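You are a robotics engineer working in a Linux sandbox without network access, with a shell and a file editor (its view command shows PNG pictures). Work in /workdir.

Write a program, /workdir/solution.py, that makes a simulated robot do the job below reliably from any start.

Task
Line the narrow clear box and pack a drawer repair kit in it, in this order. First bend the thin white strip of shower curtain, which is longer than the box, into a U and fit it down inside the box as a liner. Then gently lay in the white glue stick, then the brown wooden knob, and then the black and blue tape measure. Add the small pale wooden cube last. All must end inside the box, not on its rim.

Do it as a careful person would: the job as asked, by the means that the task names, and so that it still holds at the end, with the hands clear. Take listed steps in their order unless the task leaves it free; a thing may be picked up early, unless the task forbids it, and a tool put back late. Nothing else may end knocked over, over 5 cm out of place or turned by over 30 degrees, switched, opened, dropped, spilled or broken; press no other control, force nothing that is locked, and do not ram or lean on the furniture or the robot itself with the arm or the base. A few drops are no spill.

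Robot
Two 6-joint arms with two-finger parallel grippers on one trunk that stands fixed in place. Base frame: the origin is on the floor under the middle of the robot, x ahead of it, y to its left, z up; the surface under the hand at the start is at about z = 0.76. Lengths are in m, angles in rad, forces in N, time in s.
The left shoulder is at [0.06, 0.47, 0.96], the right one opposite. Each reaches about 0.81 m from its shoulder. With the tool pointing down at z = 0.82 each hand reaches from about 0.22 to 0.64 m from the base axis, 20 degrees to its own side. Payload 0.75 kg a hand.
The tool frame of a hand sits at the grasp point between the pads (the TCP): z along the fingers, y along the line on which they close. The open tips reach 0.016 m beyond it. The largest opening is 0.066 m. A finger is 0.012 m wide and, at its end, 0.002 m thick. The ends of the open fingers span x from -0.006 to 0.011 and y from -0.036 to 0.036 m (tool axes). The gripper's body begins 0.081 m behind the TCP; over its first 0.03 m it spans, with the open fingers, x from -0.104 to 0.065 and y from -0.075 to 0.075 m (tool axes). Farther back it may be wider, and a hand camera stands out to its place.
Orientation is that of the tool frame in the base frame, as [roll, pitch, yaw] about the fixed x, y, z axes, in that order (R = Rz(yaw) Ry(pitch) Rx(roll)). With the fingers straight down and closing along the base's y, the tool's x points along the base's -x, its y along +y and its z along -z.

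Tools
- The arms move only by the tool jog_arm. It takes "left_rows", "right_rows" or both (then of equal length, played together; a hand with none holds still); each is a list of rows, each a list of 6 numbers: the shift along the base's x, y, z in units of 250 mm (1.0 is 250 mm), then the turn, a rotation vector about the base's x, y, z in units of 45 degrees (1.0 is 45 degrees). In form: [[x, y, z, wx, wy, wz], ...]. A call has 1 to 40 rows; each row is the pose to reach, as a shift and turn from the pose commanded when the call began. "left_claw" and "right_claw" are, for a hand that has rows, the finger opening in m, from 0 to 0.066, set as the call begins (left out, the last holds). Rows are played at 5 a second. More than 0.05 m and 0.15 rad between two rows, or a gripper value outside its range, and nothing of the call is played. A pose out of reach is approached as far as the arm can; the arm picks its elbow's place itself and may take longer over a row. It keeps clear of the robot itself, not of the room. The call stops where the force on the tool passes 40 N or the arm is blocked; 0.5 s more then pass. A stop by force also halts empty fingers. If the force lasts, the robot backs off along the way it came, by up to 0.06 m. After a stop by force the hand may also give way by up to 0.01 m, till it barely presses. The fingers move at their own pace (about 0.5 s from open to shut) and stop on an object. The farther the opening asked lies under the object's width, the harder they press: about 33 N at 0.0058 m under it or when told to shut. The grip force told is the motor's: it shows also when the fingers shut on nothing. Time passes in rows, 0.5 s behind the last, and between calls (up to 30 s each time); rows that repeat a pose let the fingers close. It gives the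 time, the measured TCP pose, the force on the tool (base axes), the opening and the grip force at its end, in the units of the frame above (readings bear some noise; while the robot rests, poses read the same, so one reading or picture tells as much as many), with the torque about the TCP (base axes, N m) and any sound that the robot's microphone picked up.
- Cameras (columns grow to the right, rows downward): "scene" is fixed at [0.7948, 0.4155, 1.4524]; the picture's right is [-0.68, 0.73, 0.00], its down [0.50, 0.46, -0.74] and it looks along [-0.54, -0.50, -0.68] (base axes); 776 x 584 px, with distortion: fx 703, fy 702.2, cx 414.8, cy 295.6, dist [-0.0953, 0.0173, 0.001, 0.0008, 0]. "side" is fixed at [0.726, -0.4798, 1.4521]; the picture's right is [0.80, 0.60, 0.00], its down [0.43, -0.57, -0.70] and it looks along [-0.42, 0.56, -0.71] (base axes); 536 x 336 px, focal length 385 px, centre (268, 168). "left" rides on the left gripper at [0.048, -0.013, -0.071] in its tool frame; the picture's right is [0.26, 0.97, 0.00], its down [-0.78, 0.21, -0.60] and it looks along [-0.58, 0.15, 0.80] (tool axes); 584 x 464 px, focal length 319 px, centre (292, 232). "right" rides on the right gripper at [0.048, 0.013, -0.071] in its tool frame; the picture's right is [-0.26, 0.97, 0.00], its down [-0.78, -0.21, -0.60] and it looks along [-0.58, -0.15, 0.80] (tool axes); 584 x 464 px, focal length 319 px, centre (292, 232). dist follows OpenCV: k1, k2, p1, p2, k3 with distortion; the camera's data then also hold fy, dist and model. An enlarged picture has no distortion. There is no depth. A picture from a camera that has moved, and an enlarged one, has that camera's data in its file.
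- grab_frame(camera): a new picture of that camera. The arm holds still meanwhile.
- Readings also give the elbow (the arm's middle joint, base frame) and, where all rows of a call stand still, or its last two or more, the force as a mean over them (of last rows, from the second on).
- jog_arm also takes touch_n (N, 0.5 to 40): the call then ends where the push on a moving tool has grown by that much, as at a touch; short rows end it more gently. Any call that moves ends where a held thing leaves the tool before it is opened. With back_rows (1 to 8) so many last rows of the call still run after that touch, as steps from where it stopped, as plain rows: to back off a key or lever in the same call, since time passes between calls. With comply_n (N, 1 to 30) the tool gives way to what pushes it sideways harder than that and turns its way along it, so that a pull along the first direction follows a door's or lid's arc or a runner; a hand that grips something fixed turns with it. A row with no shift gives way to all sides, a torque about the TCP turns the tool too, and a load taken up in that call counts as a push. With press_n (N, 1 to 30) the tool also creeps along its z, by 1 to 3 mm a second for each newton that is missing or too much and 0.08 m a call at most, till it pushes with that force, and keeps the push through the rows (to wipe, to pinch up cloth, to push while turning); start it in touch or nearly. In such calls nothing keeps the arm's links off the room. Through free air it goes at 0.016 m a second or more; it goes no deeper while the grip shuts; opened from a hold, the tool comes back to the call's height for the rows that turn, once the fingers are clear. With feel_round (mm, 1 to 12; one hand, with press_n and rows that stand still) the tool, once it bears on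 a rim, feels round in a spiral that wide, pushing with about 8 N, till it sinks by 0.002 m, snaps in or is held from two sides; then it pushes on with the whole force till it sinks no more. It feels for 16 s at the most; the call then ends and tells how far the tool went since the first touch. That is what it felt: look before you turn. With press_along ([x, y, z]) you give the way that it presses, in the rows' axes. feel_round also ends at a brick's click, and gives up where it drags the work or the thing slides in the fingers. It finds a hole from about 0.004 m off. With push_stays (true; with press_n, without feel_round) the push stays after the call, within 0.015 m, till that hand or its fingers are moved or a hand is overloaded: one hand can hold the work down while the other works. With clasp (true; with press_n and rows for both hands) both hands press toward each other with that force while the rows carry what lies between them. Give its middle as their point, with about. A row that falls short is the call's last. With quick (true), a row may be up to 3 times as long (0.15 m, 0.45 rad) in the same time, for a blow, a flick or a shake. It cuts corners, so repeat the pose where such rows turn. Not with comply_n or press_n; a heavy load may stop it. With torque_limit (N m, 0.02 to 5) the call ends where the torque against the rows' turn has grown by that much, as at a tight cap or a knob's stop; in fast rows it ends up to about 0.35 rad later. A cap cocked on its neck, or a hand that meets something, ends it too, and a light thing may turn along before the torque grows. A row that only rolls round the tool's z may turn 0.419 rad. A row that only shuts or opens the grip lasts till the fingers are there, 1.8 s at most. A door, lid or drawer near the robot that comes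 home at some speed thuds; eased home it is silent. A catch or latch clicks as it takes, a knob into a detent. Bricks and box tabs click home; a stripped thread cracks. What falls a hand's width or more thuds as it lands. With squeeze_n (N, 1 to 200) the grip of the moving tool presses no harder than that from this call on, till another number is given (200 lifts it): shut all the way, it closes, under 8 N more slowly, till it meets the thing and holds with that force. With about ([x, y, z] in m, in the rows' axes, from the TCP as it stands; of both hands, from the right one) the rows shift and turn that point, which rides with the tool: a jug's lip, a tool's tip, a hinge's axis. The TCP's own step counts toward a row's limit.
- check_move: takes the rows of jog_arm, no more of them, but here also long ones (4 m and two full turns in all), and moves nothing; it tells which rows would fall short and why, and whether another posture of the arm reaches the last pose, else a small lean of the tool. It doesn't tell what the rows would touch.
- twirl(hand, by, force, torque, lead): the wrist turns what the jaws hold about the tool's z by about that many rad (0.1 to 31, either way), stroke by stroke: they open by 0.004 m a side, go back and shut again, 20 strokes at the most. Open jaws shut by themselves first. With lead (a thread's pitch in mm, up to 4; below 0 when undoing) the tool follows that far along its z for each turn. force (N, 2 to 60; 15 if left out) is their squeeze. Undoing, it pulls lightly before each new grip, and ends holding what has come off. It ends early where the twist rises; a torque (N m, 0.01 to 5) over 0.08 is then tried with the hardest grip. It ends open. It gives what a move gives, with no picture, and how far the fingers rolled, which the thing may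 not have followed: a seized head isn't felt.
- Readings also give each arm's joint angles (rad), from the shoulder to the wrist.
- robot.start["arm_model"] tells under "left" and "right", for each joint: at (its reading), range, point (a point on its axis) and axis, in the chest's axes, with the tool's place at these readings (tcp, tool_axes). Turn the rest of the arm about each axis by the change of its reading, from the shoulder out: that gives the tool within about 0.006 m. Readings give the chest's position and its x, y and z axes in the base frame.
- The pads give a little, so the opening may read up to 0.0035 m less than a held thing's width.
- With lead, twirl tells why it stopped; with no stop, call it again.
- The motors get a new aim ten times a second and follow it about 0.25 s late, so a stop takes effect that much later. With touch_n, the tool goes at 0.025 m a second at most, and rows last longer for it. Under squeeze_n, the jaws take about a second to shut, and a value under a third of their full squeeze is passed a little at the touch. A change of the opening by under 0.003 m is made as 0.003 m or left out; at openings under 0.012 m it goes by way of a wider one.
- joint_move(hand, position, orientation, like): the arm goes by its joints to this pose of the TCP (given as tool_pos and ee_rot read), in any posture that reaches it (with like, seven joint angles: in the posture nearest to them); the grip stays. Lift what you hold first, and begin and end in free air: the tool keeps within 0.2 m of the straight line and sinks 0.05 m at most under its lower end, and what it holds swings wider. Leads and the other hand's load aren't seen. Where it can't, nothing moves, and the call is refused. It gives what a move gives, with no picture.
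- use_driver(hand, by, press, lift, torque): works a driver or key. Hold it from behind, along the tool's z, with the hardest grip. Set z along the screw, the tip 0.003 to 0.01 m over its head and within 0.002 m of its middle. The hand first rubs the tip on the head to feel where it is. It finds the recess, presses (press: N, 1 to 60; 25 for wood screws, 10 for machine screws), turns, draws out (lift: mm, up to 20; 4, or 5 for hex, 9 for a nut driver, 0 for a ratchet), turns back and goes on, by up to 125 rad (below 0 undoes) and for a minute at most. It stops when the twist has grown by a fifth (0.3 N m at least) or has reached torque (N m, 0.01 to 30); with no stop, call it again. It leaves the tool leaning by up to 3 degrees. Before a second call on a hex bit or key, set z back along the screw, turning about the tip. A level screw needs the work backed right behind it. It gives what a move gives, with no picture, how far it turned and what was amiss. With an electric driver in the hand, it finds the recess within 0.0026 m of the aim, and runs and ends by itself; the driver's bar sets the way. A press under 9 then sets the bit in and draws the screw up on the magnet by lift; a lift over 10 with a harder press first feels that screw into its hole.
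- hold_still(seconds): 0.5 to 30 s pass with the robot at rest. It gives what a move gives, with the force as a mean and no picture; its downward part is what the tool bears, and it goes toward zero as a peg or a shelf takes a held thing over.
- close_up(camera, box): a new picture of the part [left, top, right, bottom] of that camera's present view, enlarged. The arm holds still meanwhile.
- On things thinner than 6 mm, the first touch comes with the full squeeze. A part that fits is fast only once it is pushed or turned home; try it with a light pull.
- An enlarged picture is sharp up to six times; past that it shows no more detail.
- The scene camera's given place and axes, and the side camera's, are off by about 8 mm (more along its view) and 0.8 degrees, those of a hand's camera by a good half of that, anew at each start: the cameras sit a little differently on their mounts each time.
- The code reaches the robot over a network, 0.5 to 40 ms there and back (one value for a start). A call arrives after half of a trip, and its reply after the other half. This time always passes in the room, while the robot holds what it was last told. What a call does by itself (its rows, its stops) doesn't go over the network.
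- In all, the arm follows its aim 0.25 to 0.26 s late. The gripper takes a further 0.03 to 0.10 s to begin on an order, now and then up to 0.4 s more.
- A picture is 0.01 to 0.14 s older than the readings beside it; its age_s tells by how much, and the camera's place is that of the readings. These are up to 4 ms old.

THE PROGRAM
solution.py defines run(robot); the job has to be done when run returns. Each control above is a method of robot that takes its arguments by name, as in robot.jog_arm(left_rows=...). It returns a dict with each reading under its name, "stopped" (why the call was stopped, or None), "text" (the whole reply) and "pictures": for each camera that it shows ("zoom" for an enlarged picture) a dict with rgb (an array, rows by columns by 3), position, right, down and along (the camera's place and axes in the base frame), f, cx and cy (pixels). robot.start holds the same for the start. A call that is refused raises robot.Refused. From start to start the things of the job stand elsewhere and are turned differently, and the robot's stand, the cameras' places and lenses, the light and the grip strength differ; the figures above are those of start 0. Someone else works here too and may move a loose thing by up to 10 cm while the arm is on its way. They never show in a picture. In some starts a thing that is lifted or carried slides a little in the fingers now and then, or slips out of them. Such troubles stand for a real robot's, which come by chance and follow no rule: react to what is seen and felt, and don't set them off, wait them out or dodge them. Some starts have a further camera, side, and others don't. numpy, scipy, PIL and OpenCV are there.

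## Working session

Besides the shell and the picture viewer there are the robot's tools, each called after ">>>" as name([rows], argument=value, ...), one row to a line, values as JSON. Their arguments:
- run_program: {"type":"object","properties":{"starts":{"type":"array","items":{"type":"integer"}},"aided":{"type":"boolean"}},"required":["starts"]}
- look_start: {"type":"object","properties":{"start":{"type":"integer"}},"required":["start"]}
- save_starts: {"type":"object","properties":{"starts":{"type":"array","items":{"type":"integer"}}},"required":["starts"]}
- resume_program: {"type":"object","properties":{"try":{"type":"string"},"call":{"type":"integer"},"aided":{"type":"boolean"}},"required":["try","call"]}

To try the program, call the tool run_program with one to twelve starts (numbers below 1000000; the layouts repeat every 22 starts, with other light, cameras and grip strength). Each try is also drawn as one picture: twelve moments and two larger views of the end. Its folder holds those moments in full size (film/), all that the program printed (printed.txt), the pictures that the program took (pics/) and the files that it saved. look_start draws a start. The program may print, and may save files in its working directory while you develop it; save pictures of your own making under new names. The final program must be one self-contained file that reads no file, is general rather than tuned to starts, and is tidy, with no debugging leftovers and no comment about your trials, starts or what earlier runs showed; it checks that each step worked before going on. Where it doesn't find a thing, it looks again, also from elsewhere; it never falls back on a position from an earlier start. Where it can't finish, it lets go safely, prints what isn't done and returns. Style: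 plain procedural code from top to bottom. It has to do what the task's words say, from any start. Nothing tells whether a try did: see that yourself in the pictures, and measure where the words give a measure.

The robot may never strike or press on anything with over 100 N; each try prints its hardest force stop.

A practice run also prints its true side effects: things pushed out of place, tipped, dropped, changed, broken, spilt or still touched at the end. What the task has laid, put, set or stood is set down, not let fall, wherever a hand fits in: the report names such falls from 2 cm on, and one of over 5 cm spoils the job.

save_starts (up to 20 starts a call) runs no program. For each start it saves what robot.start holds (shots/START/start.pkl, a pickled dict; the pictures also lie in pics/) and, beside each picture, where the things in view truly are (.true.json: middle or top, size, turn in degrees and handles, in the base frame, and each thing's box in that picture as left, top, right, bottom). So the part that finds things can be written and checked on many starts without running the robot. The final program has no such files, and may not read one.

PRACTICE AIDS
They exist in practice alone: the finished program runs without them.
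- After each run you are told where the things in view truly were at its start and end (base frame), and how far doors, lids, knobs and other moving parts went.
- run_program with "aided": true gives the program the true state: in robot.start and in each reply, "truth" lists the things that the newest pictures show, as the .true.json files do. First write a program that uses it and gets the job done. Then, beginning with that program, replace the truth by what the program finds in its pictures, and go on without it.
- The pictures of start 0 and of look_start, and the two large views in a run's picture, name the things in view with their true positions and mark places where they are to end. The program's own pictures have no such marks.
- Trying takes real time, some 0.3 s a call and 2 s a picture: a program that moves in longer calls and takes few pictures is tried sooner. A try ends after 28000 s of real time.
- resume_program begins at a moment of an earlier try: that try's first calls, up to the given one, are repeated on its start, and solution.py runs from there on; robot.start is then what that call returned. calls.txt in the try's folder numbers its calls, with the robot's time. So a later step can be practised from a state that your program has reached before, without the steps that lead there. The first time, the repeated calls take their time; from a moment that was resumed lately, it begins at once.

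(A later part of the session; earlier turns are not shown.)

```bash
cd /workdir && cat src/40_see.py src/50_plan.py
```

```text
# ---------------------------------------------------------------- finding things

def ring(length, width, corner, height):
    """A level rectangle with round corners, as points all round."""
    angle = (np.repeat(np.arange(4), 7) + np.tile(np.linspace(0, 1, 7), 4)) * np.pi / 2
    centre = np.repeat([[1, 1], [-1, 1], [-1, -1], [1, -1]], 7, axis=0) * [length / 2 - corner, width / 2 - corner]
    return np.c_[centre + corner * np.c_[np.cos(angle), np.sin(angle)], np.full(28, height)]


def disc(radius, height):
    return ring(2 * radius, 2 * radius, radius, height)


RIM, FLOOR, BOARD = 0.061, 0.0045, 0.009    # over the table
SHAPES = {    # points whose hull is the thing at rest: x along it, z up from what it lies on
    "box": np.vstack([ring(0.162, 0.090, 0.025, 0.0565), ring(0.161, 0.089, 0.025, 0.0595)]),
    "strip": ring(0.208, 0.060, 0.0, 0.001),
    "folded strip": ring(0.08, 0.060, 0.0, 0.004),
    "stick": np.vstack([disc(0.0055, end)[:, ::-1] for end in (-0.05, 0.05)]) + 0.0055 * UP,
    "knob": np.vstack([disc(0.010, 0.0), disc(0.0155, 0.004), disc(0.016, 0.010), disc(0.011, 0.027)]),
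    "tape": np.vstack([np.vstack([disc(0.0345, side * 0.0145)[:, [0, 2, 1]], disc(0.026, side * 0.018)[:, [0, 2, 1]],
                                  [[-0.0355, side * 0.0145, -0.032], [0.0355, side * 0.0145, -0.032]]])
                       for side in (-1, 1)]).clip([-1, -1, -0.032]) + 0.032 * UP,
    "cube": np.vstack([ring(0.022, 0.022, 0.0, 0.0), ring(0.022, 0.022, 0.0, 0.024)])}
STRIPS = ("strip", "folded strip")
FALLEN = dict(knob=turn([0, 1.83, 0]), tape=turn([np.pi / 2, 0, 0]))      # how these lie when they have toppled
STEP = dict(zip(SHAPES, (0.03, 0.05, 0.05, 0.1, 0.4, 0.4, 0.4)))          # a plain edge in each thing's cue
CLEAR = dict(zip(SHAPES, (0.7, 0.5, 0.42, 0.58, 0.45, 0.45, 0.5)))        # share of the outline that has to show


def finger(side, opening):
    """Points whose hull is one finger, in the tool frame."""
    levels = ((0.0, -0.002, 0.009, 0.002), (0.052, -0.021, 0.018, 0.024), (0.075, -0.030, 0.027, 0.028))
    return np.array([(x, side * (opening / 2 + y), TIP[2] - up)
                     for up, back, front, thick in levels for x in (back, front) for y in (0.0, thick)])


def hide(view, points, margin=5):
    """Mark the part of a picture that the hull of these points covers."""
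    points = points[(points - view["C"]) @ view["R"][:, 2] > 0.005]
    if len(points) > 2:
        outline = cv2.convexHull(project(view, points).clip(-8000, 8000).astype(np.int32))
        cv2.fillConvexPoly(view["free"], outline, 0.0)
        cv2.polylines(view["free"], [outline], True, 0.0, 2 * margin)


def prepare(view):
    """Add a picture's colours relative to the table's, its glare, and what its own fingers leave free."""
    p, R, _ = forward(state[view["hand"]], view["q"] + state[view["hand"]]["error"][:6])
    view["free"] = np.ones(view["rgb"].shape[:2], np.float32)
    for side in (-1, 1):
        hide(view, p + finger(side, view["gap"]) @ R.T)
    rgb = view["rgb"].astype(np.float32) + 8
    sample = rgb[view["free"] > 0][::7]
    sample = sample[sample.max(axis=1) > 0.6 * np.percentile(sample.max(axis=1), 90)]
    tint = np.ptp(np.log(sample), axis=1)
    view["colour"] = np.log(rgb / np.median(sample[tint <= np.percentile(tint, 20) + 0.08], axis=0)).astype(np.float32)
    view["glare"] = cv2.GaussianBlur((view["rgb"].min(axis=2) > 247).astype(np.float32), (0, 0), 1)
    return view


def cue(view, name):
    """A picture in which the thing is brighter than its surroundings."""
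    red, green, blue = cv2.split(view["colour"])
    if name == "box" or name in STRIPS:
        return (red + green + blue) / 3
    if name == "stick":
        return blue
    if name == "knob":
        like = np.minimum(red - green - 0.3, green - blue + 0.1)
    elif name == "cube":
        like = np.minimum(np.minimum(red - blue - 0.22, 0.35 - red + green), green + 1.1)
    else:
        like = np.maximum(-0.9 - np.maximum(red, green), blue - green - 0.3)
    return (0.5 + 4 * like).clip(0, 1)


def sample_at(image, pixels):
    pixels = pixels.astype(np.float32)
    return cv2.remap(image, pixels[..., 0], pixels[..., 1], cv2.INTER_LINEAR)


def smooth(image, free, sigma):
    return cv2.GaussianBlur(image * free, (0, 0), sigma) / (cv2.GaussianBlur(free, (0, 0), sigma) + 1e-6)


def silhouette(view, points, count=80):
    """Evenly spread points of the hull's outline as the camera sees it, and the outward normals in the picture."""
    order = cv2.convexHull(project(view, points).astype(np.float32), returnPoints=False)[:, 0]
    corners = points[np.r_[order, order[0]]]
    run = np.r_[0, np.linalg.norm(np.diff(corners, axis=0), axis=1).cumsum()]
    at = (np.arange(count) + 0.5) / count * run[-1]
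    along = unit(np.diff(project(view, corners), axis=0)[np.searchsorted(run, at) - 1] + 1e-9)
    return np.array([np.interp(at, run, corners[:, k]) for k in range(3)]).T, along[:, ::-1] * [1, -1]


def edge_scores(name, views, cues, p, R, shifts, turns, size):
    """How well the outline, moved in each of these ways, lies on edges of that size, and how much of it is seen;
    each for the thing's +x, +y, -x and -y side."""
    score, seen = np.zeros((2, len(shifts), 4))
    for view, image in zip(views, cues):
        points, normals = silhouette(view, p + SHAPES[name] @ R.T)
        pixels = project(view, (points - p) @ turns.transpose(0, 2, 1) + p + shifts[:, None])
        wide = np.clip(size * view["f"] / np.linalg.norm(p - view["C"]), 1.3, 12)
        image = smooth(image, view["free"], 0.6 * wide)
        ends = [pixels + wide * way for way in (-normals, normals, normals[:, ::-1] * [1, -1], normals[:, ::-1] * [-1, 1])]
        inside, outside, ahead, behind = (sample_at(image, end) for end in ends)
        free = sample_at(view["free"], ends[0]) * sample_at(view["free"], ends[1])
        step = inside - outside
        if name in STRIPS:   # white on a table that is white with glare can't show
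            free = free * (1 - sample_at(view["glare"], ends[1]))
        if name == "box":    # the clear rim shows as a step either way or as a thin dark line
            step = np.maximum(np.abs(step), 2 * (inside + outside - 2 * sample_at(image, pixels)))
            free = free * (1 - np.prod([sample_at(view["glare"], each) for each in (pixels, *ends[:2])], axis=0))
        step = np.sign(step) * np.maximum(np.abs(step) - np.abs(ahead - behind), 0)
        local = ((points - p) @ R)[:, :2] / SHAPES[name][:, :2].max(axis=0)
        sides = np.eye(4)[np.c_[local, -local].argmax(axis=1)] / len(points)
        score += (free * np.tanh(step / STEP[name])) @ sides
        seen += free @ sides
    return score, seen


def fit(name, views, p, R, span=0.012, ways=None):
    """Slide and turn a thing's outline onto its edges in the pictures.

    The ways are twists (shift, turn); left out, it moves as on a table. The result holds the pose, how clear the
    edges are (0 to 1) in all and on each side, and how many outlines' worth of them were in view."""
    if ways is None:
        ways = np.eye(6)[[0, 1] if name == "knob" and abs(R[2, 2]) > 0.9 else [0, 1, 5]]
    ways = ways * np.repeat([1.0, 0.7 / np.linalg.norm(SHAPES[name][:, :2], axis=1).max()], 3)
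    grid = np.array(list(itertools.product((0, -1, 1, -2, 2, -3, 3)[:7 if len(ways) < 4 else 5], repeat=len(ways)))) @ ways
    views = [view for view in views
             if sample_at(view["free"], project(view, silhouette(view, p + SHAPES[name] @ R.T)[0])[None]).mean() > 0.1]
    cues = [cue(view, name) for view in views]
    for size in np.geomspace(span / 3, {"strip": 0.0008, "folded strip": 0.002}.get(name, 0.0002), 5):
        shifts, turns = size * grid[:, :3], turn(size * grid[:, 3:])
        score, seen = edge_scores(name, views, cues, p, R, shifts, turns, size * 0.7)
        best = np.argmax(score.sum(axis=1) - 0.002 * np.linalg.norm(grid[:, :3], axis=1))
        p, R = p + shifts[best], turns[best] @ R
    score, seen = score[best], seen[best]
    return dict(p=p, R=R, clear=score.sum() / (seen.sum() + 0.05), sides=score / (seen + 0.03), seen=seen.sum())


def candidates(name, views, low, high, level, lie, count=4):
    """The likeliest poses of a thing that lies in this way, at this level, within a rectangle of the table."""
    cell = 0.002
    points = SHAPES[name] @ lie.T
    foot = np.r_[points[:, :2].mean(axis=0), points[:, 2].min() - SHAPES[name][:, 2].min()]
    points = points - foot
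    places = np.stack(np.meshgrid(*(np.arange(a - 0.11, b + 0.11, cell) for a, b in zip(low, high)),
                                  [level + points[:, 2].mean()], indexing="ij"), axis=-1)[:, :, 0]
    total, weight = np.zeros((2,) + places.shape[:2], np.float32)
    for view in views:
        pixels = project(view, places)
        free = cv2.erode(sample_at(view["free"], pixels), np.ones((3, 3)))
        flat = sample_at(smooth(cue(view, name), view["free"], 0.8), pixels)
        if name == "box" or name in STRIPS:
            free *= 1 - cv2.morphologyEx(sample_at(view["glare"], pixels) * free + 1 - free, cv2.MORPH_OPEN, np.ones((41, 41)))
        if name in STRIPS:
            free *= cv2.erode((flat > -0.5).astype(np.float32), np.ones((5, 5)))
        if name == "box":
            flat = np.tanh(np.hypot(*np.gradient(flat)) / (0.5 * STEP[name]))
        elif name == "stick" or name in STRIPS:
            flat = np.tanh((flat - smooth(flat, free, 3)) / (0.3 * STEP[name]))
        total += flat * free
        weight += free
    total /= weight + 0.3
    best, yaws = np.full((2,) + total.shape, -np.inf)
    reach = int(np.linalg.norm(points[:, :2], axis=1).max() / cell) + 10
    for yaw in np.arange(0, np.pi if lie[2, 2] > 0.9 else 2 * np.pi, 4.0 / (reach - 10)):
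        corners = (points @ turn(yaw * UP).T)[:, 1::-1] / cell + reach
        shape = np.zeros((2 * reach + 1,) * 2, np.float32)
        cv2.fillConvexPoly(shape, cv2.convexHull((16 * corners).astype(np.int32)), 1.0, shift=4)
        if name == "box":
            shape = np.hypot(*np.gradient(cv2.GaussianBlur(shape, (0, 0), 1)))
        shape -= cv2.GaussianBlur(shape, (0, 0), 4)
        across = np.tensordot(heading(yaw + np.pi / 2)[:2], np.indices(shape.shape) - reach, 1)
        score = np.minimum(*(cv2.filter2D(total, -1, shape * (side * across > 0)) for side in (-1, 1)))
        best, yaws = np.maximum(best, score), np.where(score > best, yaw, yaws)
    inside = np.all((places[..., :2] >= low) & (places[..., :2] <= high), axis=-1)
    peaks = np.argwhere(inside & (best == ndimage.maximum_filter(best, 9)))
    peaks = peaks[np.argsort(-best[tuple(peaks.T)])[:count]]
    return [(np.r_[places[i, j, :2], level] - turn(yaws[i, j] * UP) @ foot, turn(yaws[i, j] * UP) @ lie) for i, j in peaks]


def middle(name, thing):
    return thing["p"] + thing["R"] @ SHAPES[name].mean(axis=0)


def over_box(point):
    box = state["things"].get("box")
    return box is not None and np.all(np.abs((point - box["p"]) @ box["R"])[:2] < [0.07, 0.035])


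def settle(name, views, found):
    """Fit a thing anew at the level of what it lies on: the box's floor, the wooden board or the table."""
    points = found["p"] + SHAPES[name] @ found["R"].T
    centre, level = middle(name, found), state["table"]
    if name == "box" or name in STRIPS:
        return found
    if over_box(centre):
        level += FLOOR
    else:
        around = points + 0.008 * unit((points - centre) * [1, 1, 0] + 1e-9)
        around[:, 2] = level + BOARD
        pixels = [project(view, around)[None] for view in views]
        wood = [sample_at(cue(view, "cube"), each) - 0.5 for view, each in zip(views, pixels)]
        level += BOARD * (np.sum(wood * np.array([sample_at(view["free"], each) for view, each in zip(views, pixels)])) > 0)
    rise = level - points[:, 2].min()
    return fit(name, views, found["p"] + rise * UP, found["R"]) if abs(rise) > 0.001 else found


def shows(name, found, share=1.0):
    return found["clear"] > share * CLEAR[name] and found["seen"] > 0.2


def whole(name, found):
    """Whether a long thing's ends show as well as its edges: plain straight edges are to be seen all over."""
    ends, edges = found["sides"][::2], found["sides"][1::2]
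    return min(*edges, ends.min() if name == "stick" else ends.max()) > 0.25 or name not in (*STRIPS, "stick")


def merit(found):
    return found["clear"] * found["seen"] / (found["seen"] + 0.3)


def find(name, views, low=(0.2, -0.56), high=(0.6, 0.46)):
    """The thing's pose within a rectangle of the table, or None where these pictures don't show it."""
    levels = state["table"] + np.array([0.0, BOARD] if name == "stick" else [0.0])
    lies = [np.eye(3), FALLEN[name]] if name in FALLEN else [np.eye(3)]
    fits = [fit(name, views, p, R) for level in levels for lie in lies
            for p, R in candidates(name, views, low, high, level, lie)]
    fits = [settle(name, views, found) for found in fits if found["clear"] > 0.8 * CLEAR[name]]
    fits = [found for found in fits if shows(name, found) and whole(name, found) and found["seen"] > 1.2]
    return max(fits, key=merit, default=None)


# ---------------------------------------------------------------- planning grips

LEANS = (0.15, 0.3, 0.0, 0.45, -0.15, 0.6, -0.3, 0.75, -0.45, -0.6)
GRIPS = {   # width in the fingers, opening on the way to it, the grip's height on the thing and depth in the fingers
    "stick": dict(width=0.010, opening=0.030, height=0.0055, depth=0.003, yaw=0.0, leans=LEANS),
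    "knob": dict(width=0.021, opening=0.043, height=0.026, depth=0.009, yaw=0.0, leans=LEANS),
    "tape": dict(width=0.032, opening=0.056, height=0.045, depth=0.017, yaw=0.0, leans=LEANS),
    "cube": dict(width=0.022, opening=0.044, height=0.015, depth=0.009, yaw=0.0, leans=LEANS),
    "fallen knob": dict(width=0.021, opening=0.046, height=0.024, depth=0.006, yaw=0.0, leans=(-1.83, -1.6, -2.05)),
    "fallen tape": dict(width=0.058, opening=OPEN, height=0.057, depth=0.005, yaw=np.pi / 2, leans=(0.9, -0.9, 1.05, -1.05))}
TURNS = dict(stick=2, knob=24, tape=2, cube=4)      # the kit in its order, and how many turns of each look alike
RELEASE = 0.007     # the fingers open by this much to let go
TRAVEL = 0.13       # height of the fingertips over the table on their way
BODY = [((-0.025, -0.075, -0.078), (0.025, 0.075, -0.078)), ((0.02, -0.035, -0.073), (0.058, 0.035, -0.073)),
        ((0.065, -0.035, -0.11), (0.065, 0.035, -0.083)), ((-0.098, -0.023, -0.089), (-0.02, 0.023, -0.089)),
        ((-0.118, -0.023, -0.13), (-0.118, 0.023, -0.11))]      # faces of the rail, the camera and the housing
FACES = {name: np.unique(ConvexHull(points).equations.round(5), axis=0) for name, points in dict(
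    {name: SHAPES[name] for name in TURNS}, box=np.vstack([ring(0.162, 0.090, 0.024, RIM), ring(0.162, 0.090, 0.024, 0.0)]),
    hollow=np.vstack([ring(0.131, 0.058, 0.014, -0.01), ring(0.160, 0.092, 0.023, 2 * RIM - FLOOR)])).items()}


def hand_points(opening):
    """Points all over the hand, in the tool frame."""
    parts = [np.mgrid[tuple(slice(a, b + 1e-6, (b - a) / np.ceil((b - a) / 0.008) if b > a else 1)
                            for a, b in zip(*face))].reshape(3, -1).T for face in BODY]
    for side in (-1, 1):
        tip, knee, root = finger(side, opening).reshape(3, 4, 3)
        parts += [np.linspace(tip, knee, 16).reshape(-1, 3), np.linspace(knee, root, 6).reshape(-1, 3)]
    return np.vstack(parts)


def clearance(points, things):
    """For each set of points, how near it comes to these things (up to 0.012 m)."""
    room = np.full(points.shape[:-1], 0.012)
    for name, thing in things.items():
        if name in FACES:
            local = (points - thing["p"]) @ thing["R"]
            near = np.all(np.abs(local) < np.abs(SHAPES[name]).max(axis=0) + 0.012, axis=-1)
            local = np.c_[local[near], np.ones(near.sum())]
            away = (local @ FACES[name].T).max(axis=1)
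            if name == "box":
                away = np.maximum(away, -(local @ FACES["hollow"].T).max(axis=1))
            room[near] = np.minimum(room[near], away)
    return room.min(axis=-1)


def tool_axes(yaw, lean=0.0):
    """Fingers down, with the camera's side toward this heading and the hand leaning that way."""
    return turn(yaw * UP) @ turn([0, lean, 0]) @ np.diag([1.0, -1.0, -1.0])


def make_hold(style, lean):
    """A way to hold a thing: the tool's pose in the thing's own frame, and the fingers' opening on it."""
    R = tool_axes(style["yaw"], lean)
    p = style["height"] * UP - R @ (TIP - style["depth"] * UP)
    p[2] = max(p[2], 0.002 + 0.006 * abs(np.sin(lean)) - (R @ TIP)[2])
    return dict(p=p, R=R, width=style["width"])


def grip_pose(hold, thing):
    """The tool's pose when it holds a thing that has this pose."""
    return thing["p"] + thing["R"] @ hold["p"], thing["R"] @ hold["R"]


def way_out(R):
    """The steepest way up that leaves a thing between the fingers untouched."""
    return unit(UP - R[:, 1] * R[2, 1])


def raised(p, R, height=TRAVEL):
    """This place of the tool, lifted till the fingertips are at least that high over the table."""
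    return p + UP * max(0.0, state["table"] + height - (p + R @ TIP)[2])


def strain(hand, p, R):
    """A cost for how far a pose stretches or twists the arm; endless out of reach."""
    if np.linalg.norm(p - 0.2 * R[:, 2] - state[hand]["point"][1]) > 0.605:
        return np.inf
    q = posture(hand, p, R)
    return np.inf if q is None else (max(0.0, 1.0 - q[2]) / 0.25) ** 2 + (max(0.0, 0.7 - q[2]) / 0.06) ** 2 + (q[5] / 2.2) ** 4


def best_grip(hand, name, hold, choices, opening, things):
    """Of these poses of a thing, the one at which the hand has the most room and ease; and its cost."""
    others = {each: thing for each, thing in things.items() if each != name}
    poses = [grip_pose(hold, choice) for choice in choices]
    shell = hand_points(opening)
    points = np.array([p + shell @ R.T for p, R in poses])
    ways = np.array([way_out(R) for _, R in poses])[:, None]
    room = np.min([clearance(points + rise * ways, others) for rise in (0.0, 0.02, 0.04)], axis=0)
    over = points[..., 2] - state["table"] + np.where(shell[:, 2] < -0.06, -0.008, 0.006)
    room = np.minimum(room, over.min(axis=1))
    costs = np.where(room < -0.002, np.inf, (np.maximum(0.0, 0.008 - room) / 0.002) ** 2)
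    costs += [choice.get("cost", 0.0) for choice in choices]
    best = dict(cost=np.inf)
    for k in np.argsort(costs):
        if costs[k] >= best["cost"]:
            break
        p, R = poses[k]
        cost = costs[k] + strain(hand, raised(p, R), R)
        if cost < best["cost"] and strain(hand, p, R) < np.inf:
            best = dict(choices[k], cost=cost, room=room[k])
    return best


def spot(name, things, layout):
    """Where a thing is to go, in the box's frame: the stick along one wall, the knob at one end, the tape behind
    it, and the cube on the knob, as the floor is full by then."""
    end, side = layout
    if name == "stick":
        return np.array([0.0, side * 0.019, FLOOR + 0.002])
    if name == "knob":
        return np.array([end * 0.039, -side * 0.004, FLOOR])
    knob = (things["knob"]["p"] - things["box"]["p"] + SHAPES["knob"] @ things["knob"]["R"].T) @ things["box"]["R"]
    if name == "tape":
        return np.array([-end * np.clip(0.058 - end * knob[:, 0].mean(), 0.016, 0.027), -side * 0.003, FLOOR])
    return np.r_[knob[:, :2].mean(axis=0), knob[:, 2].max()]


def fallen(name, things):
    return name in FALLEN and things[name]["R"][2, 2] < 0.7


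def box_goals(name, things, layout):
    """The poses in which a thing may be let go in the box."""
    rolls = dict(stick=np.arange(-0.5, 0.51, 0.1), knob=(-0.24, -0.12, 0.0, 0.12, 0.24)).get(name, (0.0,))
    turns = 24 if name == "cube" else TURNS[name]
    lie = FALLEN[name] if name == "knob" and fallen(name, things) else np.eye(3)
    box, centre = things["box"], SHAPES[name].mean(axis=0)
    place = spot(name, things, layout) + (0.001 - ((SHAPES[name] - centre) @ lie[2]).min()) * UP
    choices = []
    for yaw, roll in itertools.product(np.arange(turns) * 2 * np.pi / turns, rolls):
        pose, rest = (dict(p=box["p"] + box["R"] @ place - R @ centre, R=R)
                      for R in (box["R"] @ turn(yaw * UP) @ turn([each, 0, 0]) @ lie for each in (roll, 0.0)))
        choices.append(dict(pose, rest=rest, cost=(roll / (0.5 if name == "stick" else 0.14)) ** 2))
    return choices


def table_goals(name, things):
    """The poses in which a toppled thing may be stood up again where it lies."""
    floor = (things[name]["p"] + SHAPES[name] @ things[name]["R"].T)[:, 2].min()
    place = np.r_[middle(name, things[name])[:2], floor + 0.002]
    return [dict(p=place, R=turn(yaw * UP)) for yaw in np.arange(16) * np.pi / 8]


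def plan_take(hand, name, style, hold, things):
    thing = things[name]
    choices = [dict(p=thing["p"], R=thing["R"] @ turn(2 * np.pi * k / TURNS[name] * UP)) for k in range(TURNS[name])]
    plans = []
    for share in (1.0, 0.5):
        opening = style["width"] + share * (style["opening"] - style["width"])
        take = best_grip(hand, name, hold, choices, opening, things)
        plans.append(dict(take, opening=opening, cost=take["cost"] + 6 * (1 - share)))
    return min(plans, key=lambda take: take["cost"])


def plan_move(name, things, goals):
    """The hand and the hold with which a thing is best brought from where it lies to one of these goals."""
    style = GRIPS["fallen " + name if fallen(name, things) else name]
    best = dict(cost=np.inf)
    for lean, hand in itertools.product(style["leans"], HANDS):
        cost, hold = ((abs(lean) - abs(style["leans"][0])) / 0.35) ** 2 + (lean < 0), make_hold(style, lean)
        cost += 2 * state["tried"].count((name, hand, lean))
        if cost < best["cost"]:
            take = plan_take(hand, name, style, hold, things)
            if cost + take["cost"] < best["cost"]:
                put = best_grip(hand, name, hold, goals, hold["width"] + RELEASE, things)
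                if cost + take["cost"] + put["cost"] < best["cost"]:
                    best = dict(cost=cost + take["cost"] + put["cost"], hand=hand, lean=lean, hold=hold, take=take, put=put)
    return best


def packing_cost(layout):
    """How awkward it would be to put the rest of the kit in, one thing after another."""
    things, total = dict(state["things"]), 0.0
    for name in TURNS:
        if name not in state["packed"]:
            total += min(plan_move(name, things, box_goals(name, things, layout))["cost"], 100.0)
            box = things["box"]
            things[name] = dict(p=box["p"] + box["R"] @ spot(name, things, layout), R=box["R"])
    return total
```

```bash
cd /workdir && cat src/60_track.py src/70_liner.py
```

```text
# ---------------------------------------------------------------- moving about and keeping track

def other(hand):
    return HANDS[1 - HANDS.index(hand)]


def go(hand, p, R, **options):
    """Move, and see that nothing stopped the arm and that what is held is still in the fingers."""
    for _ in range(4):
        stopped, held = move(hand, p, R, **options) or "", state["held"]
        if held and gap(held["hand"]) < 0.75 * held["width"]:
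            state["held"], state["things"][held["name"]] = None, dict(held["home"], p=tool_pose(held["hand"])[0])
            grip(held["hand"], held["width"] + 0.02)
            raise Trouble("the %s slipped out of the fingers" % held["name"])
        friction = "force" in stopped and read_joints(hand)[2] < 0.8     # it reads as a great force in a stretched arm
        if not friction and "left the tool" not in stopped:
            break
    if stopped:
        raise Trouble("the %s arm was stopped: %s" % (hand, stopped))


def within_reach(hand, p, R):
    """This place of the tool, drawn toward the shoulder as far as the arm needs to reach it."""
    inward = unit((state[hand]["point"][0] - p) * [1, 1, 0])
    return next((at for at in p + np.arange(0, 0.1, 0.01)[:, None] * inward if posture(hand, at, R) is not None), p)


def rise(hand, height=TRAVEL):
    """Lift the fingertips to that height, along the fingers at first."""
    at, axes = tool_pose(hand)
    for level, way in ((min(height, 0.075), way_out(axes)), (height, UP)):
        lift = raised(at, axes, level)[2] - at[2]
        if lift > 0.01:
            at = within_reach(hand, at + lift * way / max(way[2], 0.8), axes)
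            go(hand, at, axes, step=0.015)


def travel(hand, p, R, **options):
    """Go to a pose by way of a height that clears everything on the table."""
    rise(hand)
    go(hand, within_reach(hand, raised(p, R), R), R, **options)


def viewpoint(target, yaw, height, slant, lean=0.0):
    """The tool's pose from which its camera looks down on a target from that side."""
    return (np.r_[target[:2], state["table"] + height] + heading(yaw) * ((height + 0.04) * np.tan(slant) - 0.048),
            tool_axes(yaw, lean))


def stand_by(hand, work):
    """Put the free hand out of the other's way, where it has the box in view."""
    box = state["things"]["box"]["p"]
    y = SIDE[hand] * (max(SIDE[hand] * work[1], SIDE[hand] * box[1], -0.03) + 0.27)
    p = np.array([np.clip(box[0] - 0.03, 0.34, 0.42), y, state["table"] + 0.27])
    if np.linalg.norm(tool_pose(hand)[0] - p) > 0.03:
        travel(hand, p, tool_axes(np.arctan2(*(p - box)[1::-1])), claw=OPEN)


def look(hand):
    """A picture for finding things in, with the other hand marked as in the way."""
    view = prepare(take_picture(hand))
    p, R = tool_pose(other(hand))
    body = np.vstack([np.reshape(BODY, (-1, 3)), np.reshape(BODY, (-1, 3)) * [-1, -1, 1] * [0.3, 1, 1], disc(0.05, -0.26)])
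    for part in (finger(-1, gap(other(hand))), finger(1, gap(other(hand))), body):
        hide(view, p + part @ R.T)
    return view


def without(views, things):
    """The same pictures with these things marked as in the way."""
    views = [dict(view, free=view["free"].copy()) for view in views]
    for view, (name, thing) in itertools.product(views, things.items()):
        hide(view, thing["p"] + SHAPES[name] @ thing["R"].T)
    return views


def carried(thing, old, new):
    """A thing's pose after what it rides on has gone from one pose to another."""
    R = new["R"] @ old["R"].T
    return dict(thing, p=new["p"] + R @ (thing["p"] - old["p"]), R=R @ thing["R"])


def note(name, found):
    """Keep a thing's pose; what lies in the box moves with it."""
    things = state["things"]
    if name == "box" and name in things:
        if found["R"][:, 0] @ things[name]["R"][:, 0] < 0:
            found = dict(found, R=found["R"] @ turn(np.pi * UP))
        for packed in state["packed"]:
            things[packed] = carried(things[packed], things[name], found)
    things[name] = found


def still_there(name, views):
    """Whether the pictures show a thing about where it was; its pose is brought up to date."""
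    things = state["things"]
    if name == "box":
        views = without(views, {each: things[each] for each in TURNS if each in things})
    stays, moved = (fit(name, views, things[name]["p"], things[name]["R"], span) for span in (0.0025, 0.012))
    found = moved if moved["clear"] > stays["clear"] + 0.05 and shows(name, moved) else stays
    there = shows(name, found, 0.75)
    if there:
        note(name, found)
    return there


def look_round(hand, target):
    """Pictures of a place on the table from those sides that this hand can reach."""
    views = []
    for yaw in SIDE[hand] * np.array([0.5, 1.2, 1.9, 2.6]):
        for p, R in (viewpoint(target, yaw, 0.2, 0.55), viewpoint(target, yaw, 0.2, 0.85, 0.5)):
            if p[0] > 0.22 and strain(hand, p, R) < 8 and np.linalg.norm(p - tool_pose(other(hand))[0]) > 0.22:
                travel(hand, p, R, claw=OPEN)
                views.append(look(hand))
                break
    return views


def search(name, hands=HANDS, or_as=()):
    """Look for a thing with one hand after the other, first round where it last was, then all over the table.

    Returns the shape in which it was found."""
    last = state["things"].get(name, dict(p=np.array([0.4, 0.0, 0.0])))["p"]
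    targets = [last] + [np.array([0.38, y, 0.0]) for y in sorted((-0.35, -0.12, 0.12, 0.35), key=lambda y: abs(y - last[1]))]
    views = []
    for target in targets:
        for hand in sorted(hands, key=lambda each: -SIDE[each] * target[1]):
            if other(hand) in hands:
                travel(other(hand), *survey_pose(other(hand), *SURVEY[-1]), claw=OPEN)
            new = look_round(hand, target)
            views += new
            for kind in (or_as or [name]) if new else ():
                found = find(kind, views, last[:2] - 0.13, last[:2] + 0.13) or find(kind, views)
                if found:
                    note(kind, found)
                    return kind
    raise Trouble("the %s is not to be seen" % name)


def find_box_again(hand):
    """Draw the loaded hand back and let the free one look for the box."""
    rise(hand, 0.27 if state["held"]["name"] in STRIPS else TRAVEL)
    at, axes = tool_pose(hand)
    go(hand, np.array([0.36, at[1] + SIDE[hand] * 0.17, at[2]]), axes)
    search("box", [other(hand)])
    stand_by(other(hand), state["things"]["box"]["p"])


def inspect(hand):
    """Two pictures of the box, one of them from above by this hand; the box's pose is brought up to date."""
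    box = state["things"]["box"]
    along = SIDE[hand] * np.sign(box["R"][1, 0]) * box["R"][:, 0]
    poses = [viewpoint(box["p"], np.arctan2(along[1], along[0]), 0.17, slant) for slant in (0.4, 0.55, 0.7, 0.85)]
    travel(hand, *next((pose for pose in poses if strain(hand, *pose) < 3), poses[-1]), claw=OPEN)
    views = [look(hand), look(other(hand))]
    if not still_there("box", views):
        search("box")
    return views


# ---------------------------------------------------------------- the liner

PINCH, MARGIN = 0.026, 0.005    # opening from which the strip is gathered up, and how far from its end
DRAPE = [   # the fingertips' way along the box, their height over the table, and how far the hand tilts back
    (0.09, 0.26, 1.05), (0.09, 0.195, 1.05), (0.045, 0.176, 0.87), (0.005, 0.156, 0.7), (-0.022, 0.118, 0.5),
    (-0.04, 0.068, 0.26), (-0.038, 0.044, 0.15), (-0.057, 0.052, 0.05)]


def at_tips(tips, R):
    return tips - R @ TIP, R


def pinch_pose(name, strip, end, flip, lean):
    """The tool's pose for gathering up one end of the strip, with the corners of the fingertips on the table."""
    along = end * strip["R"][:, 0]
    R = tool_axes(np.arctan2(along[1], along[0]) + flip * np.pi / 2, lean)
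    tips = strip["p"] - along * (SHAPES[name][:, 0].max() - MARGIN - PINCH / 2) + 0.005 * abs(np.sin(lean)) * UP
    return at_tips(tips + FLOOR * over_box(tips) * UP, R)


def hang_pose(name, strip, end, flip, lean):
    p, R = pinch_pose(name, strip, end, flip, lean)
    return p + 0.26 * UP + 0.08 * (name == "strip") * end * strip["R"][:, 0], R


def lengthwise(hand):
    """The direction along the box that leads away from this hand's shoulder."""
    along = state["things"]["box"]["R"][:, 0]
    return -SIDE[hand] * np.sign(along[1]) * along


def drape_poses(hand, flip, lean):
    """The poses that hang the strip's free end past the box's far rim and draw it back down into a U; and their cost."""
    box, away = state["things"]["box"], lengthwise(hand)
    R = tool_axes(np.arctan2(away[1], away[0]) + flip * np.pi / 2, lean)
    poses, total = [], 0.0
    for along, height, tilt in DRAPE:
        options = [(at_tips(box["p"] + along * away + height * UP, turn(np.cross(away, UP) * (tilt + more)) @ R), more)
                   for more in (0.0, 0.15, 0.3, 0.45)]
        costs = [strain(hand, *pose) + (more / 0.2) ** 2 for pose, more in options]
        poses.append(options[np.argmin(costs)][0])
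        total += min(costs) / 3
        if total == np.inf:
            break
    return poses, total


def plan_liner(name, missed):
    """The hand, the strip's end, the side of the hand's camera and the lean with which the lining goes best."""
    best, plan, strip, shell = np.inf, None, state["things"][name], hand_points(PINCH)
    for hand, end, flip, lean in itertools.product(HANDS, (1, -1), (1, -1), (0.35, 0.5, 0.25, -0.35)):
        p, R = pinch_pose(name, strip, end, flip, lean)
        room = clearance(p + shell @ R.T, state["things"])
        cost = ((abs(lean) - 0.35) / 0.05) ** 2 + (max(0.0, 0.008 - room) / 0.002) ** 2 + strain(hand, p, R) + 3 * (lean < 0)
        cost += 20 * sum(np.linalg.norm(p - each) < 0.025 for each in missed)
        if name == "strip":
            cost += 30 * (p[0] > strip["p"][0])      # the near end lies flat and gathers best
        else:
            cost += 40 * (1 - strip["sides"][1 + end])
        if cost < best and room > 0:
            cost += strain(hand, *hang_pose(name, strip, end, flip, lean)) / 3
            cost += min(drape_poses(hand, flip, 0.4 * lean)[1], 100.0)
            if cost < best:
                best, plan = cost, (hand, end, flip, lean)
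    if plan is None:
        raise Trouble("no arm reaches an end of the strip")
    return plan


def pinch_strip(name, hand, end, flip, lean):
    """Gather up the strip's end and lift it till it hangs."""
    things = state["things"]
    stand_by(other(hand), things[name]["p"])
    p, R = pinch_pose(name, things[name], end, flip, lean)
    travel(hand, p, R, claw=PINCH)
    go(hand, p + 0.04 * UP, R, within=0.003)
    if name == "strip" and not still_there(name, [look(hand), look(other(hand))]):
        raise Trouble("the strip is not where it was")
    p, R = pinch_pose(name, things[name], end, flip, lean)
    go(hand, p + 0.015 * UP, R, within=0.0015, step=0.015)
    go(hand, p - 0.007 * UP, R, step=0.005, pressing=True)
    grip(hand, 0.0, rows=6)
    top = hang_pose(name, things[name], end, flip, lean)[0]
    go(hand, p + 0.18 * (top - p), R, step=0.01)
    if gap(hand) < 0.0008:
        grip(hand, PINCH)
        raise Trouble("the fingers did not get a fold of the strip")
    state["held"] = dict(name=name, hand=hand, width=0.0001, home=things[name], flip=flip, lean=lean)
    go(hand, top, R, step=0.02)


def spread_strip():
    """Draw the held strip out flat on a free part of the table, and let it go."""
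    held, things, home = state["held"], state["things"], state["spread"]
    hand, end = held["hand"], np.sign(home["R"][0, 0])
    area = np.mgrid[-0.11:0.111:0.01, -0.05:0.051:0.01, 0.01:0.02].reshape(3, -1).T @ home["R"].T
    for shift, lean in itertools.product(np.arange(0, 0.7, 0.02), (held["lean"], 0.6, -0.35)):
        place = dict(home, p=home["p"] + [0, shift, 0])
        p, R = pinch_pose("strip", place, end, held["flip"], lean)
        poses = [(p + back * end * home["R"][:, 0] + height * UP, R)
                 for back, height in ((0.14, 0.25), (0.14, 0.17), (0.06, 0.08), (0.0, 0.012))]
        if clearance(place["p"] + area, things) > 0.005 and all(strain(hand, *pose) < np.inf for pose in poses):
            break
    else:
        raise Trouble("there is no room to lay the strip down")
    stand_by(other(hand), place["p"])
    rise(hand, 0.25)
    for pose in poses:
        go(hand, *pose, step=0.015)
    state["held"], things[held["name"]] = None, place
    grip(hand, PINCH)


def trace_strip(view, start, end, across):
    """How far across the line from start to end the strip lies at its start, and how clearly both its edges show."""
    offset, drift, sag = (grid.reshape(-1, 1, 1) for grid in np.meshgrid(
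        np.arange(-0.045, 0.046, 0.0015), np.arange(-0.01, 0.011, 0.002), np.arange(-0.008, 0.025, 0.008)))
    t = np.linspace(0, 1, 20)[:, None]
    path = start + offset * across + t * (end - start + (drift - 0.6 * offset) * across - sag * UP)
    image = smooth(cue(view, "strip"), view["free"], 1.0)
    inside, outside = (np.array([sample_at(image, project(view, path + side * half * across)) for side in (-1, 1)])
                       for half in (0.028, 0.032))
    scores = np.tanh((inside - outside) / STEP["strip"]).mean(axis=2)
    best = scores.sum(axis=0).argmax()
    return offset.flat[best], scores[:, best].min()


def skew_on_rim(hand, flip):
    """How far the held strip lies off the middle of the far rim, toward the hand's camera. None if the box is gone."""
    view, (p, R), away = look(other(hand)), tool_pose(hand), lengthwise(hand)
    across, tips = flip * np.cross(UP, away), p + R @ TIP
    rim = state["things"]["box"]["p"] + 0.077 * away + RIM * UP
    offset, clear = trace_strip(view, rim, rim + 0.6 * (tips - rim), across)
    for place in (tips, rim + offset * across + 0.03 * away - 0.05 * UP):
        hide(view, np.array([each + side * 0.03 * across for each in (place, rim + offset * across) for side in (-1, 1)]))
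    return (offset, clear) if still_there("box", [view]) else None


def drape(hand, flip, lean):
    """Lay the hanging strip over the box's far rim, lean the hand till it lies straight there, and draw it down."""
    twisted = 0
    for _ in range(5):
        poses, cost = drape_poses(hand, flip, lean)
        if cost == np.inf:
            raise Trouble("the box is out of the %s arm's reach" % hand)
        for k, pose in enumerate(poses):
            go(hand, *pose, step=0.009 if k else 0.02, within=None if k in (1, 2, 4) else 0.003)
            if k in (3, 5):
                skew = skew_on_rim(hand, flip)
                if skew is None or (abs(skew[0]) > 0.009 or skew[1] < 0.6 if k == 3 else abs(skew[0]) > 0.018 and skew[1] > 0.6):
                    break
                poses[k + 1:] = drape_poses(hand, flip, lean)[0][k + 1:] or poses[k + 1:]
        else:
            return
        for pose in poses[k - 1::-1]:
            go(hand, *pose, step=0.012)
        if skew is None:
            find_box_again(hand)
            continue
        twisted += int(skew[1] < 0.6) + int(skew[1] < 0.25)
        if twisted > 1:
            break
        leans = np.linspace(lean + np.clip(skew[0] / 0.11, -0.25, 0.25), lean, 4)
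        lean = next((each for each in leans if drape_poses(hand, flip, each)[1] < np.inf), lean)
    raise Trouble("the strip does not lie straight over the box")


def check_liner(first):
    """See that the strip runs along the middle of the box's floor; where one hand can't, the other looks."""
    for hand in (first, other(first)):
        stand_by(other(hand), state["things"]["box"]["p"])
        view, away = inspect(hand)[0], lengthwise(hand)
        floor = state["things"]["box"]["p"] + FLOOR * UP
        offset, clear = trace_strip(view, floor + 0.055 * away, floor - 0.015 * away, np.cross(UP, away))
        if abs(offset) < 0.012 and clear > 0.55:
            return
    raise Trouble("the strip does not lie along the box's floor")


def line_box():
    things, name, missed = state["things"], "strip", []
    state["spread"] = things[name]
    for _ in range(8):
        try:
            hand, end, flip, lean = plan_liner(name, missed)
            missed.append(pinch_pose(name, things[name], end, flip, lean)[0])
            pinch_strip(name, hand, end, flip, lean)
            if name == "strip":
                stand_by(other(hand), things["box"]["p"])
                drape(hand, flip, 0.4 * lean)
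                state["held"], things[name] = None, things["box"]
                grip(hand, 0.012, rows=4)
                at, axes = tool_pose(hand)
                go(hand, at + 0.04 * UP, axes, step=0.008)
                return check_liner(hand)
        except Trouble as trouble:
            print("Lining the box:", trouble)
        if state["held"]:
            try:
                spread_strip()
            except Trouble as trouble:
                if state["held"]:
                    raise
                print("Laying the strip down:", trouble)
        name = search(name, or_as=STRIPS)
    raise Trouble("the strip could not be laid in")
```

```bash
cd /workdir && cat src/80_pack.py dev/dbg.py dev/mk.sh dev/brief.sh dev/lib.py
```

```text
# ---------------------------------------------------------------- packing

def take(name, plan):
    """Grip a thing and lift it."""
    hand, hold, things = plan["hand"], plan["hold"], state["things"]
    state["tried"].append((name, hand, plan["lean"]))
    stand_by(other(hand), things[name]["p"])
    note(name, plan["take"])
    p, R = grip_pose(hold, things[name])
    travel(hand, p, R, claw=plan["take"]["opening"])
    hover = (things[name]["p"] + SHAPES[name] @ things[name]["R"].T)[:, 2].max() - (p + R @ TIP)[2] + 0.015
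    go(hand, p + hover * way_out(R), R, within=0.002, step=0.02)
    if not still_there(name, [look(hand)]):
        raise Trouble("the %s is not where it was" % name)
    p, R = grip_pose(hold, things[name])
    go(hand, p + hover * way_out(R), R, within=0.0015, step=0.02)
    go(hand, p + 0.006 * way_out(R), R, within=0.0015, step=0.008)
    go(hand, p, R, step=0.006)
    grip(hand, 0.0, rows=5)
    if abs(gap(hand) - hold["width"]) > 0.005:
        grip(hand, plan["take"]["opening"])
        raise Trouble("the fingers did not shut on the %s" % name)
    state["held"] = dict(hold, name=name, hand=hand, width=gap(hand), home=things[name])
    rise(hand)


def in_fingers():
    """The pose of the held thing."""
    held = state["held"]
    p, R = tool_pose(held["hand"])
    return dict(p=p - R @ held["R"].T @ held["p"], R=R @ held["R"].T)


def check_hold(views):
    """Where the pictures show that the thing has slid down in the fingers, go by its new place in them."""
    held, thing, ways = state["held"], in_fingers(), np.eye(6)[:3]
    stays = fit(held["name"], views, thing["p"], thing["R"], 0.003, ways)
    slid = fit(held["name"], views, thing["p"] - 0.012 * UP, thing["R"], 0.012, ways * [0.25, 0.25, 1, 1, 1, 1])
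    drop = thing["p"][2] - slid["p"][2]
    if shows(held["name"], slid) and drop > 0.004 and slid["clear"] > stays["clear"] - 0.01:
        held["p"] = held["p"] + drop * UP @ thing["R"]


def lower(goal):
    """Let the held thing down toward this pose till something bears it, let go and draw back."""
    held = state["held"]
    hand, (p, R) = held["hand"], grip_pose(held, goal)
    for height in (0.04, 0.027, 0.016, 0.007, 0.0):
        for _ in range(2 if height > 0.01 else 1):      # friction alone may hold the arm back at first
            go(hand, p + height * way_out(R), R, step=0.008, pressing=True)
            left = (tool_pose(hand)[0] - p) @ way_out(R)
            if left < height + 0.005:
                break
        else:
            go(hand, *tool_pose(hand))
            break
        if height:
            go(hand, p + height * way_out(R), R, within=0.0015)
    if left > 0.03:
        raise Trouble("something is in the %s's way" % held["name"])
    state["held"], state["things"][held["name"]] = None, goal.get("rest", goal)
    grip(hand, min(gap(hand) + RELEASE, OPEN), rows=4)
    go(hand, p + 0.075 * way_out(R), R, step=0.012)


def set_down(goal):
    """Stand the held thing on the table in this pose."""
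    hand, (p, R) = state["held"]["hand"], grip_pose(state["held"], goal)
    stand_by(other(hand), p)
    travel(hand, p, R)
    go(hand, p + 0.05 * way_out(R), R, within=0.003, step=0.015)
    lower(goal)


def put(name):
    """Bring the held thing over its place in the box, see that the box is there, and lower it."""
    held, things = state["held"], state["things"]
    hand = held["hand"]

    def plan():
        goal = best_grip(hand, name, held, box_goals(name, things, state["layout"]), held["width"] + RELEASE, things)
        if goal["cost"] == np.inf:
            raise Trouble("the %s arm can't bring the %s to its place" % (hand, name))
        return goal

    stand_by(other(hand), things["box"]["p"])
    for _ in range(3):
        p, R = grip_pose(held, plan())
        travel(hand, p + 0.07 * way_out(R), R)
        go(hand, p + 0.07 * way_out(R), R, within=0.003, step=0.012)
        views = [look(other(hand)), look(hand)]
        things[name] = in_fingers()
        if still_there("box", views):
            check_hold(views)
            goal = plan()
            p, R = grip_pose(held, goal)
            go(hand, p + 0.07 * way_out(R), R, within=0.002, step=0.012)
            return lower(goal)
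        find_box_again(hand)
    raise Trouble("the box does not stay in its place")


def in_box(name):
    return over_box(middle(name, state["things"][name]))


def check_packed(name, hand):
    """See that a thing that was let go in the box is in it."""
    things, views = state["things"], inspect(hand)
    if name == "stick":     # it hardly shows on the liner, but it would anywhere else
        box = things["box"]["p"][:2]
        astray = find(name, views, box - 0.12, box + 0.12)
        if astray and not over_box(middle(name, astray)):
            search(name)
    elif not still_there(name, views):
        try:
            search(name)
        except Trouble:
            print("The %s was let go in the box and is not on the table, but it does not show clearly." % name)
    if not in_box(name):
        raise Trouble("the %s is not in the box" % name)


def pack(name):
    things = state["things"]
    for _ in range(7):
        try:
            plan = plan_move(name, things, box_goals(name, things, state["layout"]))
            if in_box(name) and (name != "knob" or plan["cost"] == np.inf):
                return state["packed"].append(name)
            if name == "tape" and fallen(name, things):
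                plan = plan_move(name, things, table_goals(name, things))
            if plan["cost"] == np.inf:
                raise Trouble("no arm can bring the %s into the box" % name)
            take(name, plan)
            if name == "tape" and fallen(name, things):
                set_down(plan["put"])
            else:
                put(name)
                check_packed(name, plan["hand"])
                return state["packed"].append(name)
        except Trouble as trouble:
            print("Packing the %s:" % name, trouble)
        if state["held"]:
            set_down(state["held"]["home"])
        search(name)
    raise Trouble("the %s could not be packed" % name)


# ---------------------------------------------------------------- the job

def look_over_table():
    """Calibrate the arms and find the box, the strip and the kit."""
    views = survey()
    if not calibrate(views):
        views += survey()
        if not calibrate(views):
            raise Trouble("the arms could not be calibrated")
    views = [prepare(view) for view in views]
    for name in ("box", "strip", *TURNS):
        found = find(name, views)
        if found:
            note(name, found)
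    for name in ("box", "strip", *TURNS):
        if name not in state["things"]:
            search(name)


def let_go():
    """Put down what is held, if that can be done, and take both hands away open."""
    steps = [lambda: spread_strip() if state["held"]["name"] in STRIPS else set_down(state["held"]["home"])] * bool(state["held"])
    for step in steps + [lambda hand=hand: (grip(hand, OPEN), rise(hand)) for hand in HANDS]:
        try:
            step()
        except (Trouble, state["robot"].Refused) as trouble:
            print("Letting go:", trouble)
        state["held"] = None


def run(robot):
    state.update(robot=robot, reply=robot.start, things={}, packed=[], tried=[], held=None)
    for hand in HANDS:
        state[hand] = make_arm(robot.start, hand)
    to_do = ["liner", *TURNS]
    try:
        look_over_table()
        line_box()
        to_do.remove("liner")
        state["layout"] = min(itertools.product((1, -1), repeat=2), key=packing_cost)
        for name in TURNS:
            pack(name)
            to_do.remove(name)
        for hand in HANDS:
            stand_by(hand, state["things"]["box"]["p"])
        print("The box is lined and packed.")
    except (Trouble, robot.Refused) as trouble:
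        let_go()
        print("Stopped, as %s. Not in the box: %s." % (trouble, ", ".join(to_do) or "nothing"))


import pickle, time, os, traceback
np.set_printoptions(suppress=True, linewidth=200, precision=4)
LOG = open("log.txt", "w")
TRUE = dict(box="ring box", strip="shower curtain scrap", stick="glue stick", knob="old wooden knob", tape="tape measure", cube="wooden block")
def log(*a):
    print(*a, file=LOG); LOG.flush()
def print(*a, _p=print, **k):
    if "file" in k: return _p(*a, **k)
    log("TROUBLE" if "packed." not in str(a[0]) else "OK", *a)
def dump(name, o):
    pickle.dump(o, open(name, "wb"))
def snap():
    return {k: v for k, v in state.items() if k not in ("robot", "reply")}
class Spy:
    def __init__(s, r): s.r, s.n, s.start, s.truth = r, 0, r.start, None
    def __getattr__(s, k):
        if k == "Refused": return s.r.Refused
        def f(**a):
            s.n += 1; r = getattr(s.r, k)(**a)
            if "truth" in r and k == "grab_frame": s.truth = {t["name"]: t for t in r["truth"] if "centre" in t}
            if r.get("stopped"): log("STOP call", s.n, r["stopped"], "|", " ".join(l for l in r["text"].split("\n") if not l.startswith(("left_", "right_", "chest", "time_s"))))
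            elif "sound" in r["text"] or "microphone" in r["text"] or "heard" in r["text"]: log("SOUND call", s.n, " ".join(l for l in r["text"].split("\n") if not l.startswith(("left_", "right_", "chest", "time_s"))))
            return r
        return f
def wrap(name, show):
    g = globals()[name]
    def f(*a, **k):
        r = g(*a, **k); show(r, *a, **k); return r
    globals()[name] = f
def yaw_of(R): return np.degrees(np.arctan2(R[1, 0], R[0, 0]))
def _move(s, hand, p, R, *a, **k):
    if "table" not in state: return
    at, ax = tool_pose(hand)
    log("  move", hand[0], (p + R @ TIP - state["table"] * UP).round(3), "err", ((at - p) * 1e3).round(1), "%.1f" % np.degrees(np.linalg.norm(turn_of(ax @ R.T))), "F", np.round(state["reply"][hand + "_contact_force"]), "gap", gap(hand), "#%d" % state["robot"].n, s or "")
wrap("move", _move)
wrap("grip", lambda r, hand, o, **k: log("  grip", hand[0], "%.4f" % o, "gap", gap(hand), "#%d" % state["robot"].n))
COUNT = [0]; CUR = [None]
def _look(v, hand):
    COUNT[0] += 1; v["id"] = COUNT[0]; T = state["robot"].truth
    dump("v%03d.pkl" % COUNT[0], dict({k: x for k, x in v.items() if k not in ("colour", "free", "glare")}, free=np.packbits(v["free"] > 0), truth=T, things={k: dict(x) for k, x in state["things"].items()}, held=state["held"] and dict(state["held"]), cur=CUR[0], tools={h: tool_pose(h) + (gap(h),) for h in HANDS}, call=state["robot"].n))
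    o = ""
    if T:
        for n in ["box", state["held"] and state["held"]["name"], CUR[0]][:2 if state["held"] else 3]:
            t = T.get(TRUE.get(n))
            if t and n != "strip": o += " %s %s y%s t%s" % (n, t["centre"], t["yaw"], t["tilt"])
            elif t: o += " strip %s top %s" % (t["centre"], t["top_z"])
    log("  look", COUNT[0], hand[0], o)
wrap("look", _look)
_fit = fit
def fit(name, views, p, R, *a, **k):
    f = _fit(name, views, p, R, *a, **k)
    if not QUIET[0]: log("  fit", name, [v.get("id") for v in views][:6], f["p"].round(4), "y%.1f" % yaw_of(f["R"]), "moved", ((f["p"] - p) * 1e3).round(1), "clear %.2f seen %.2f" % (f["clear"], f["seen"]))
    return f
QUIET = [False]
_find = find
def find(name, views, *a):
    QUIET[0] = True; f = _find(name, views, *a); QUIET[0] = False
    log("find", name, len(views), f and (f["p"].round(4), round(yaw_of(f["R"]), 1), round(f["clear"], 2), round(f["seen"], 1)))
    return f
def announce(name, before=lambda *a: ""):
    g = globals()[name]
    def f(*a, **k):
        if name not in ("skew_on_rim", "trace_strip"): log(name.upper(), before(*a), "#%d" % state["robot"].n)
        r = g(*a, **k)
        if isinstance(r, (bool, np.bool_, tuple, str)): log(name.upper(), "->", r)
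        return r
    globals()[name] = f
for _n in ("spread_strip", "set_down", "plan_liner", "pinch_strip", "skew_on_rim", "trace_strip", "find_box_again", "inspect"): announce(_n)
announce("drape", lambda *a: a); announce("search", lambda n, *a: n); announce("put", lambda *a: a[:3]); announce("lower", lambda g: "room %.4f" % g.get("room", 1))
announce("take", lambda n, p: (n, p["hand"], "lean %.2f" % np.arccos(-p["hold"]["R"][2, 2]), "cost %.1f room %.4f %.4f" % (p["cost"], p["take"]["room"], p["put"]["room"]), state["layout"]))
def _pack(n):
    dump("state_%s.pkl" % n, snap()); CUR[0] = n; return n
announce("pack", _pack); announce("line_box", lambda: _pack("strip"))
_ch = check_hold
def check_hold(views):
    h = state["held"]; p0, R0 = h["p"].copy(), h["R"].copy(); _ch(views)
    if np.abs(h["p"] - p0).max() > 0: log("SLID", h["name"], ((p0 - h["p"]) * 1e3).round(1), np.degrees(turn_of(h["R"] @ R0.T)).round(0))
def _cal(ok, views): dump("survey.pkl", (None, views)); dump("state.pkl", snap())
wrap("calibrate", _cal)
_run = run
def run(robot):
    try: _run(Spy(robot))
    except Exception: log(traceback.format_exc()); raise
    log("END", state["reply"]["time_s"])
#!/bin/bash
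cd /workdir; cat src/[0-9]*.py dev/dbg.py "$@" > solution.py; python3 -m py_compile solution.py
#!/bin/bash
for f in /workdir/runs/$1/log.txt; do echo "== $(basename $(dirname $f))"; grep -E "STOP|TROUBLE|SLID|^SEARCH|TRACE_STRIP|Trouble|Error|FIND_BOX|${2:-XXXX}" $f | sed -E 's/np.float[0-9]+\(([-0-9]*\.[0-9]{0,3})[-0-9e]*\)/\1/g; s/TRACE_STRIP -> //; s/\(the readings.*//; s/; the commanded.*//' | cut -c1-130 | tr '\n' ';'; echo; done
import glob, pickle, time, sys
for _f in sorted(glob.glob('/workdir/src/[0-9]*.py')): exec(compile(open(_f).read(), _f, 'exec'))
np.set_printoptions(suppress=True, linewidth=200, precision=4)
from mont import mont
def load(p): return pickle.load(open(p, 'rb'))
def rectify(v, origin, ex, ey, w, h, res=0.0002, grid=0.01):
    a = np.arange(-w, w, res); b = np.arange(-h, h, res)
    P = np.array(origin) + a[None, :, None] * np.array(ex) + b[:, None, None] * np.array(ey)
    uv = project(v, P).astype(np.float32)
    im = cv2.remap(v['rgb'], uv[..., 0], uv[..., 1], cv2.INTER_CUBIC)[..., ::-1].copy()
    if grid:
        for x in np.arange(-0.2, 0.2, grid):
            for y in np.arange(-0.2, 0.2, grid):
                if abs(x) < w and abs(y) < h:
                    cv2.circle(im, (int(round((x + w) / res)), int(round((y + h) / res))), 3 if abs(x) < 1e-6 or abs(y) < 1e-6 else 1, (0, 0, 255), -1)
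    return im
```

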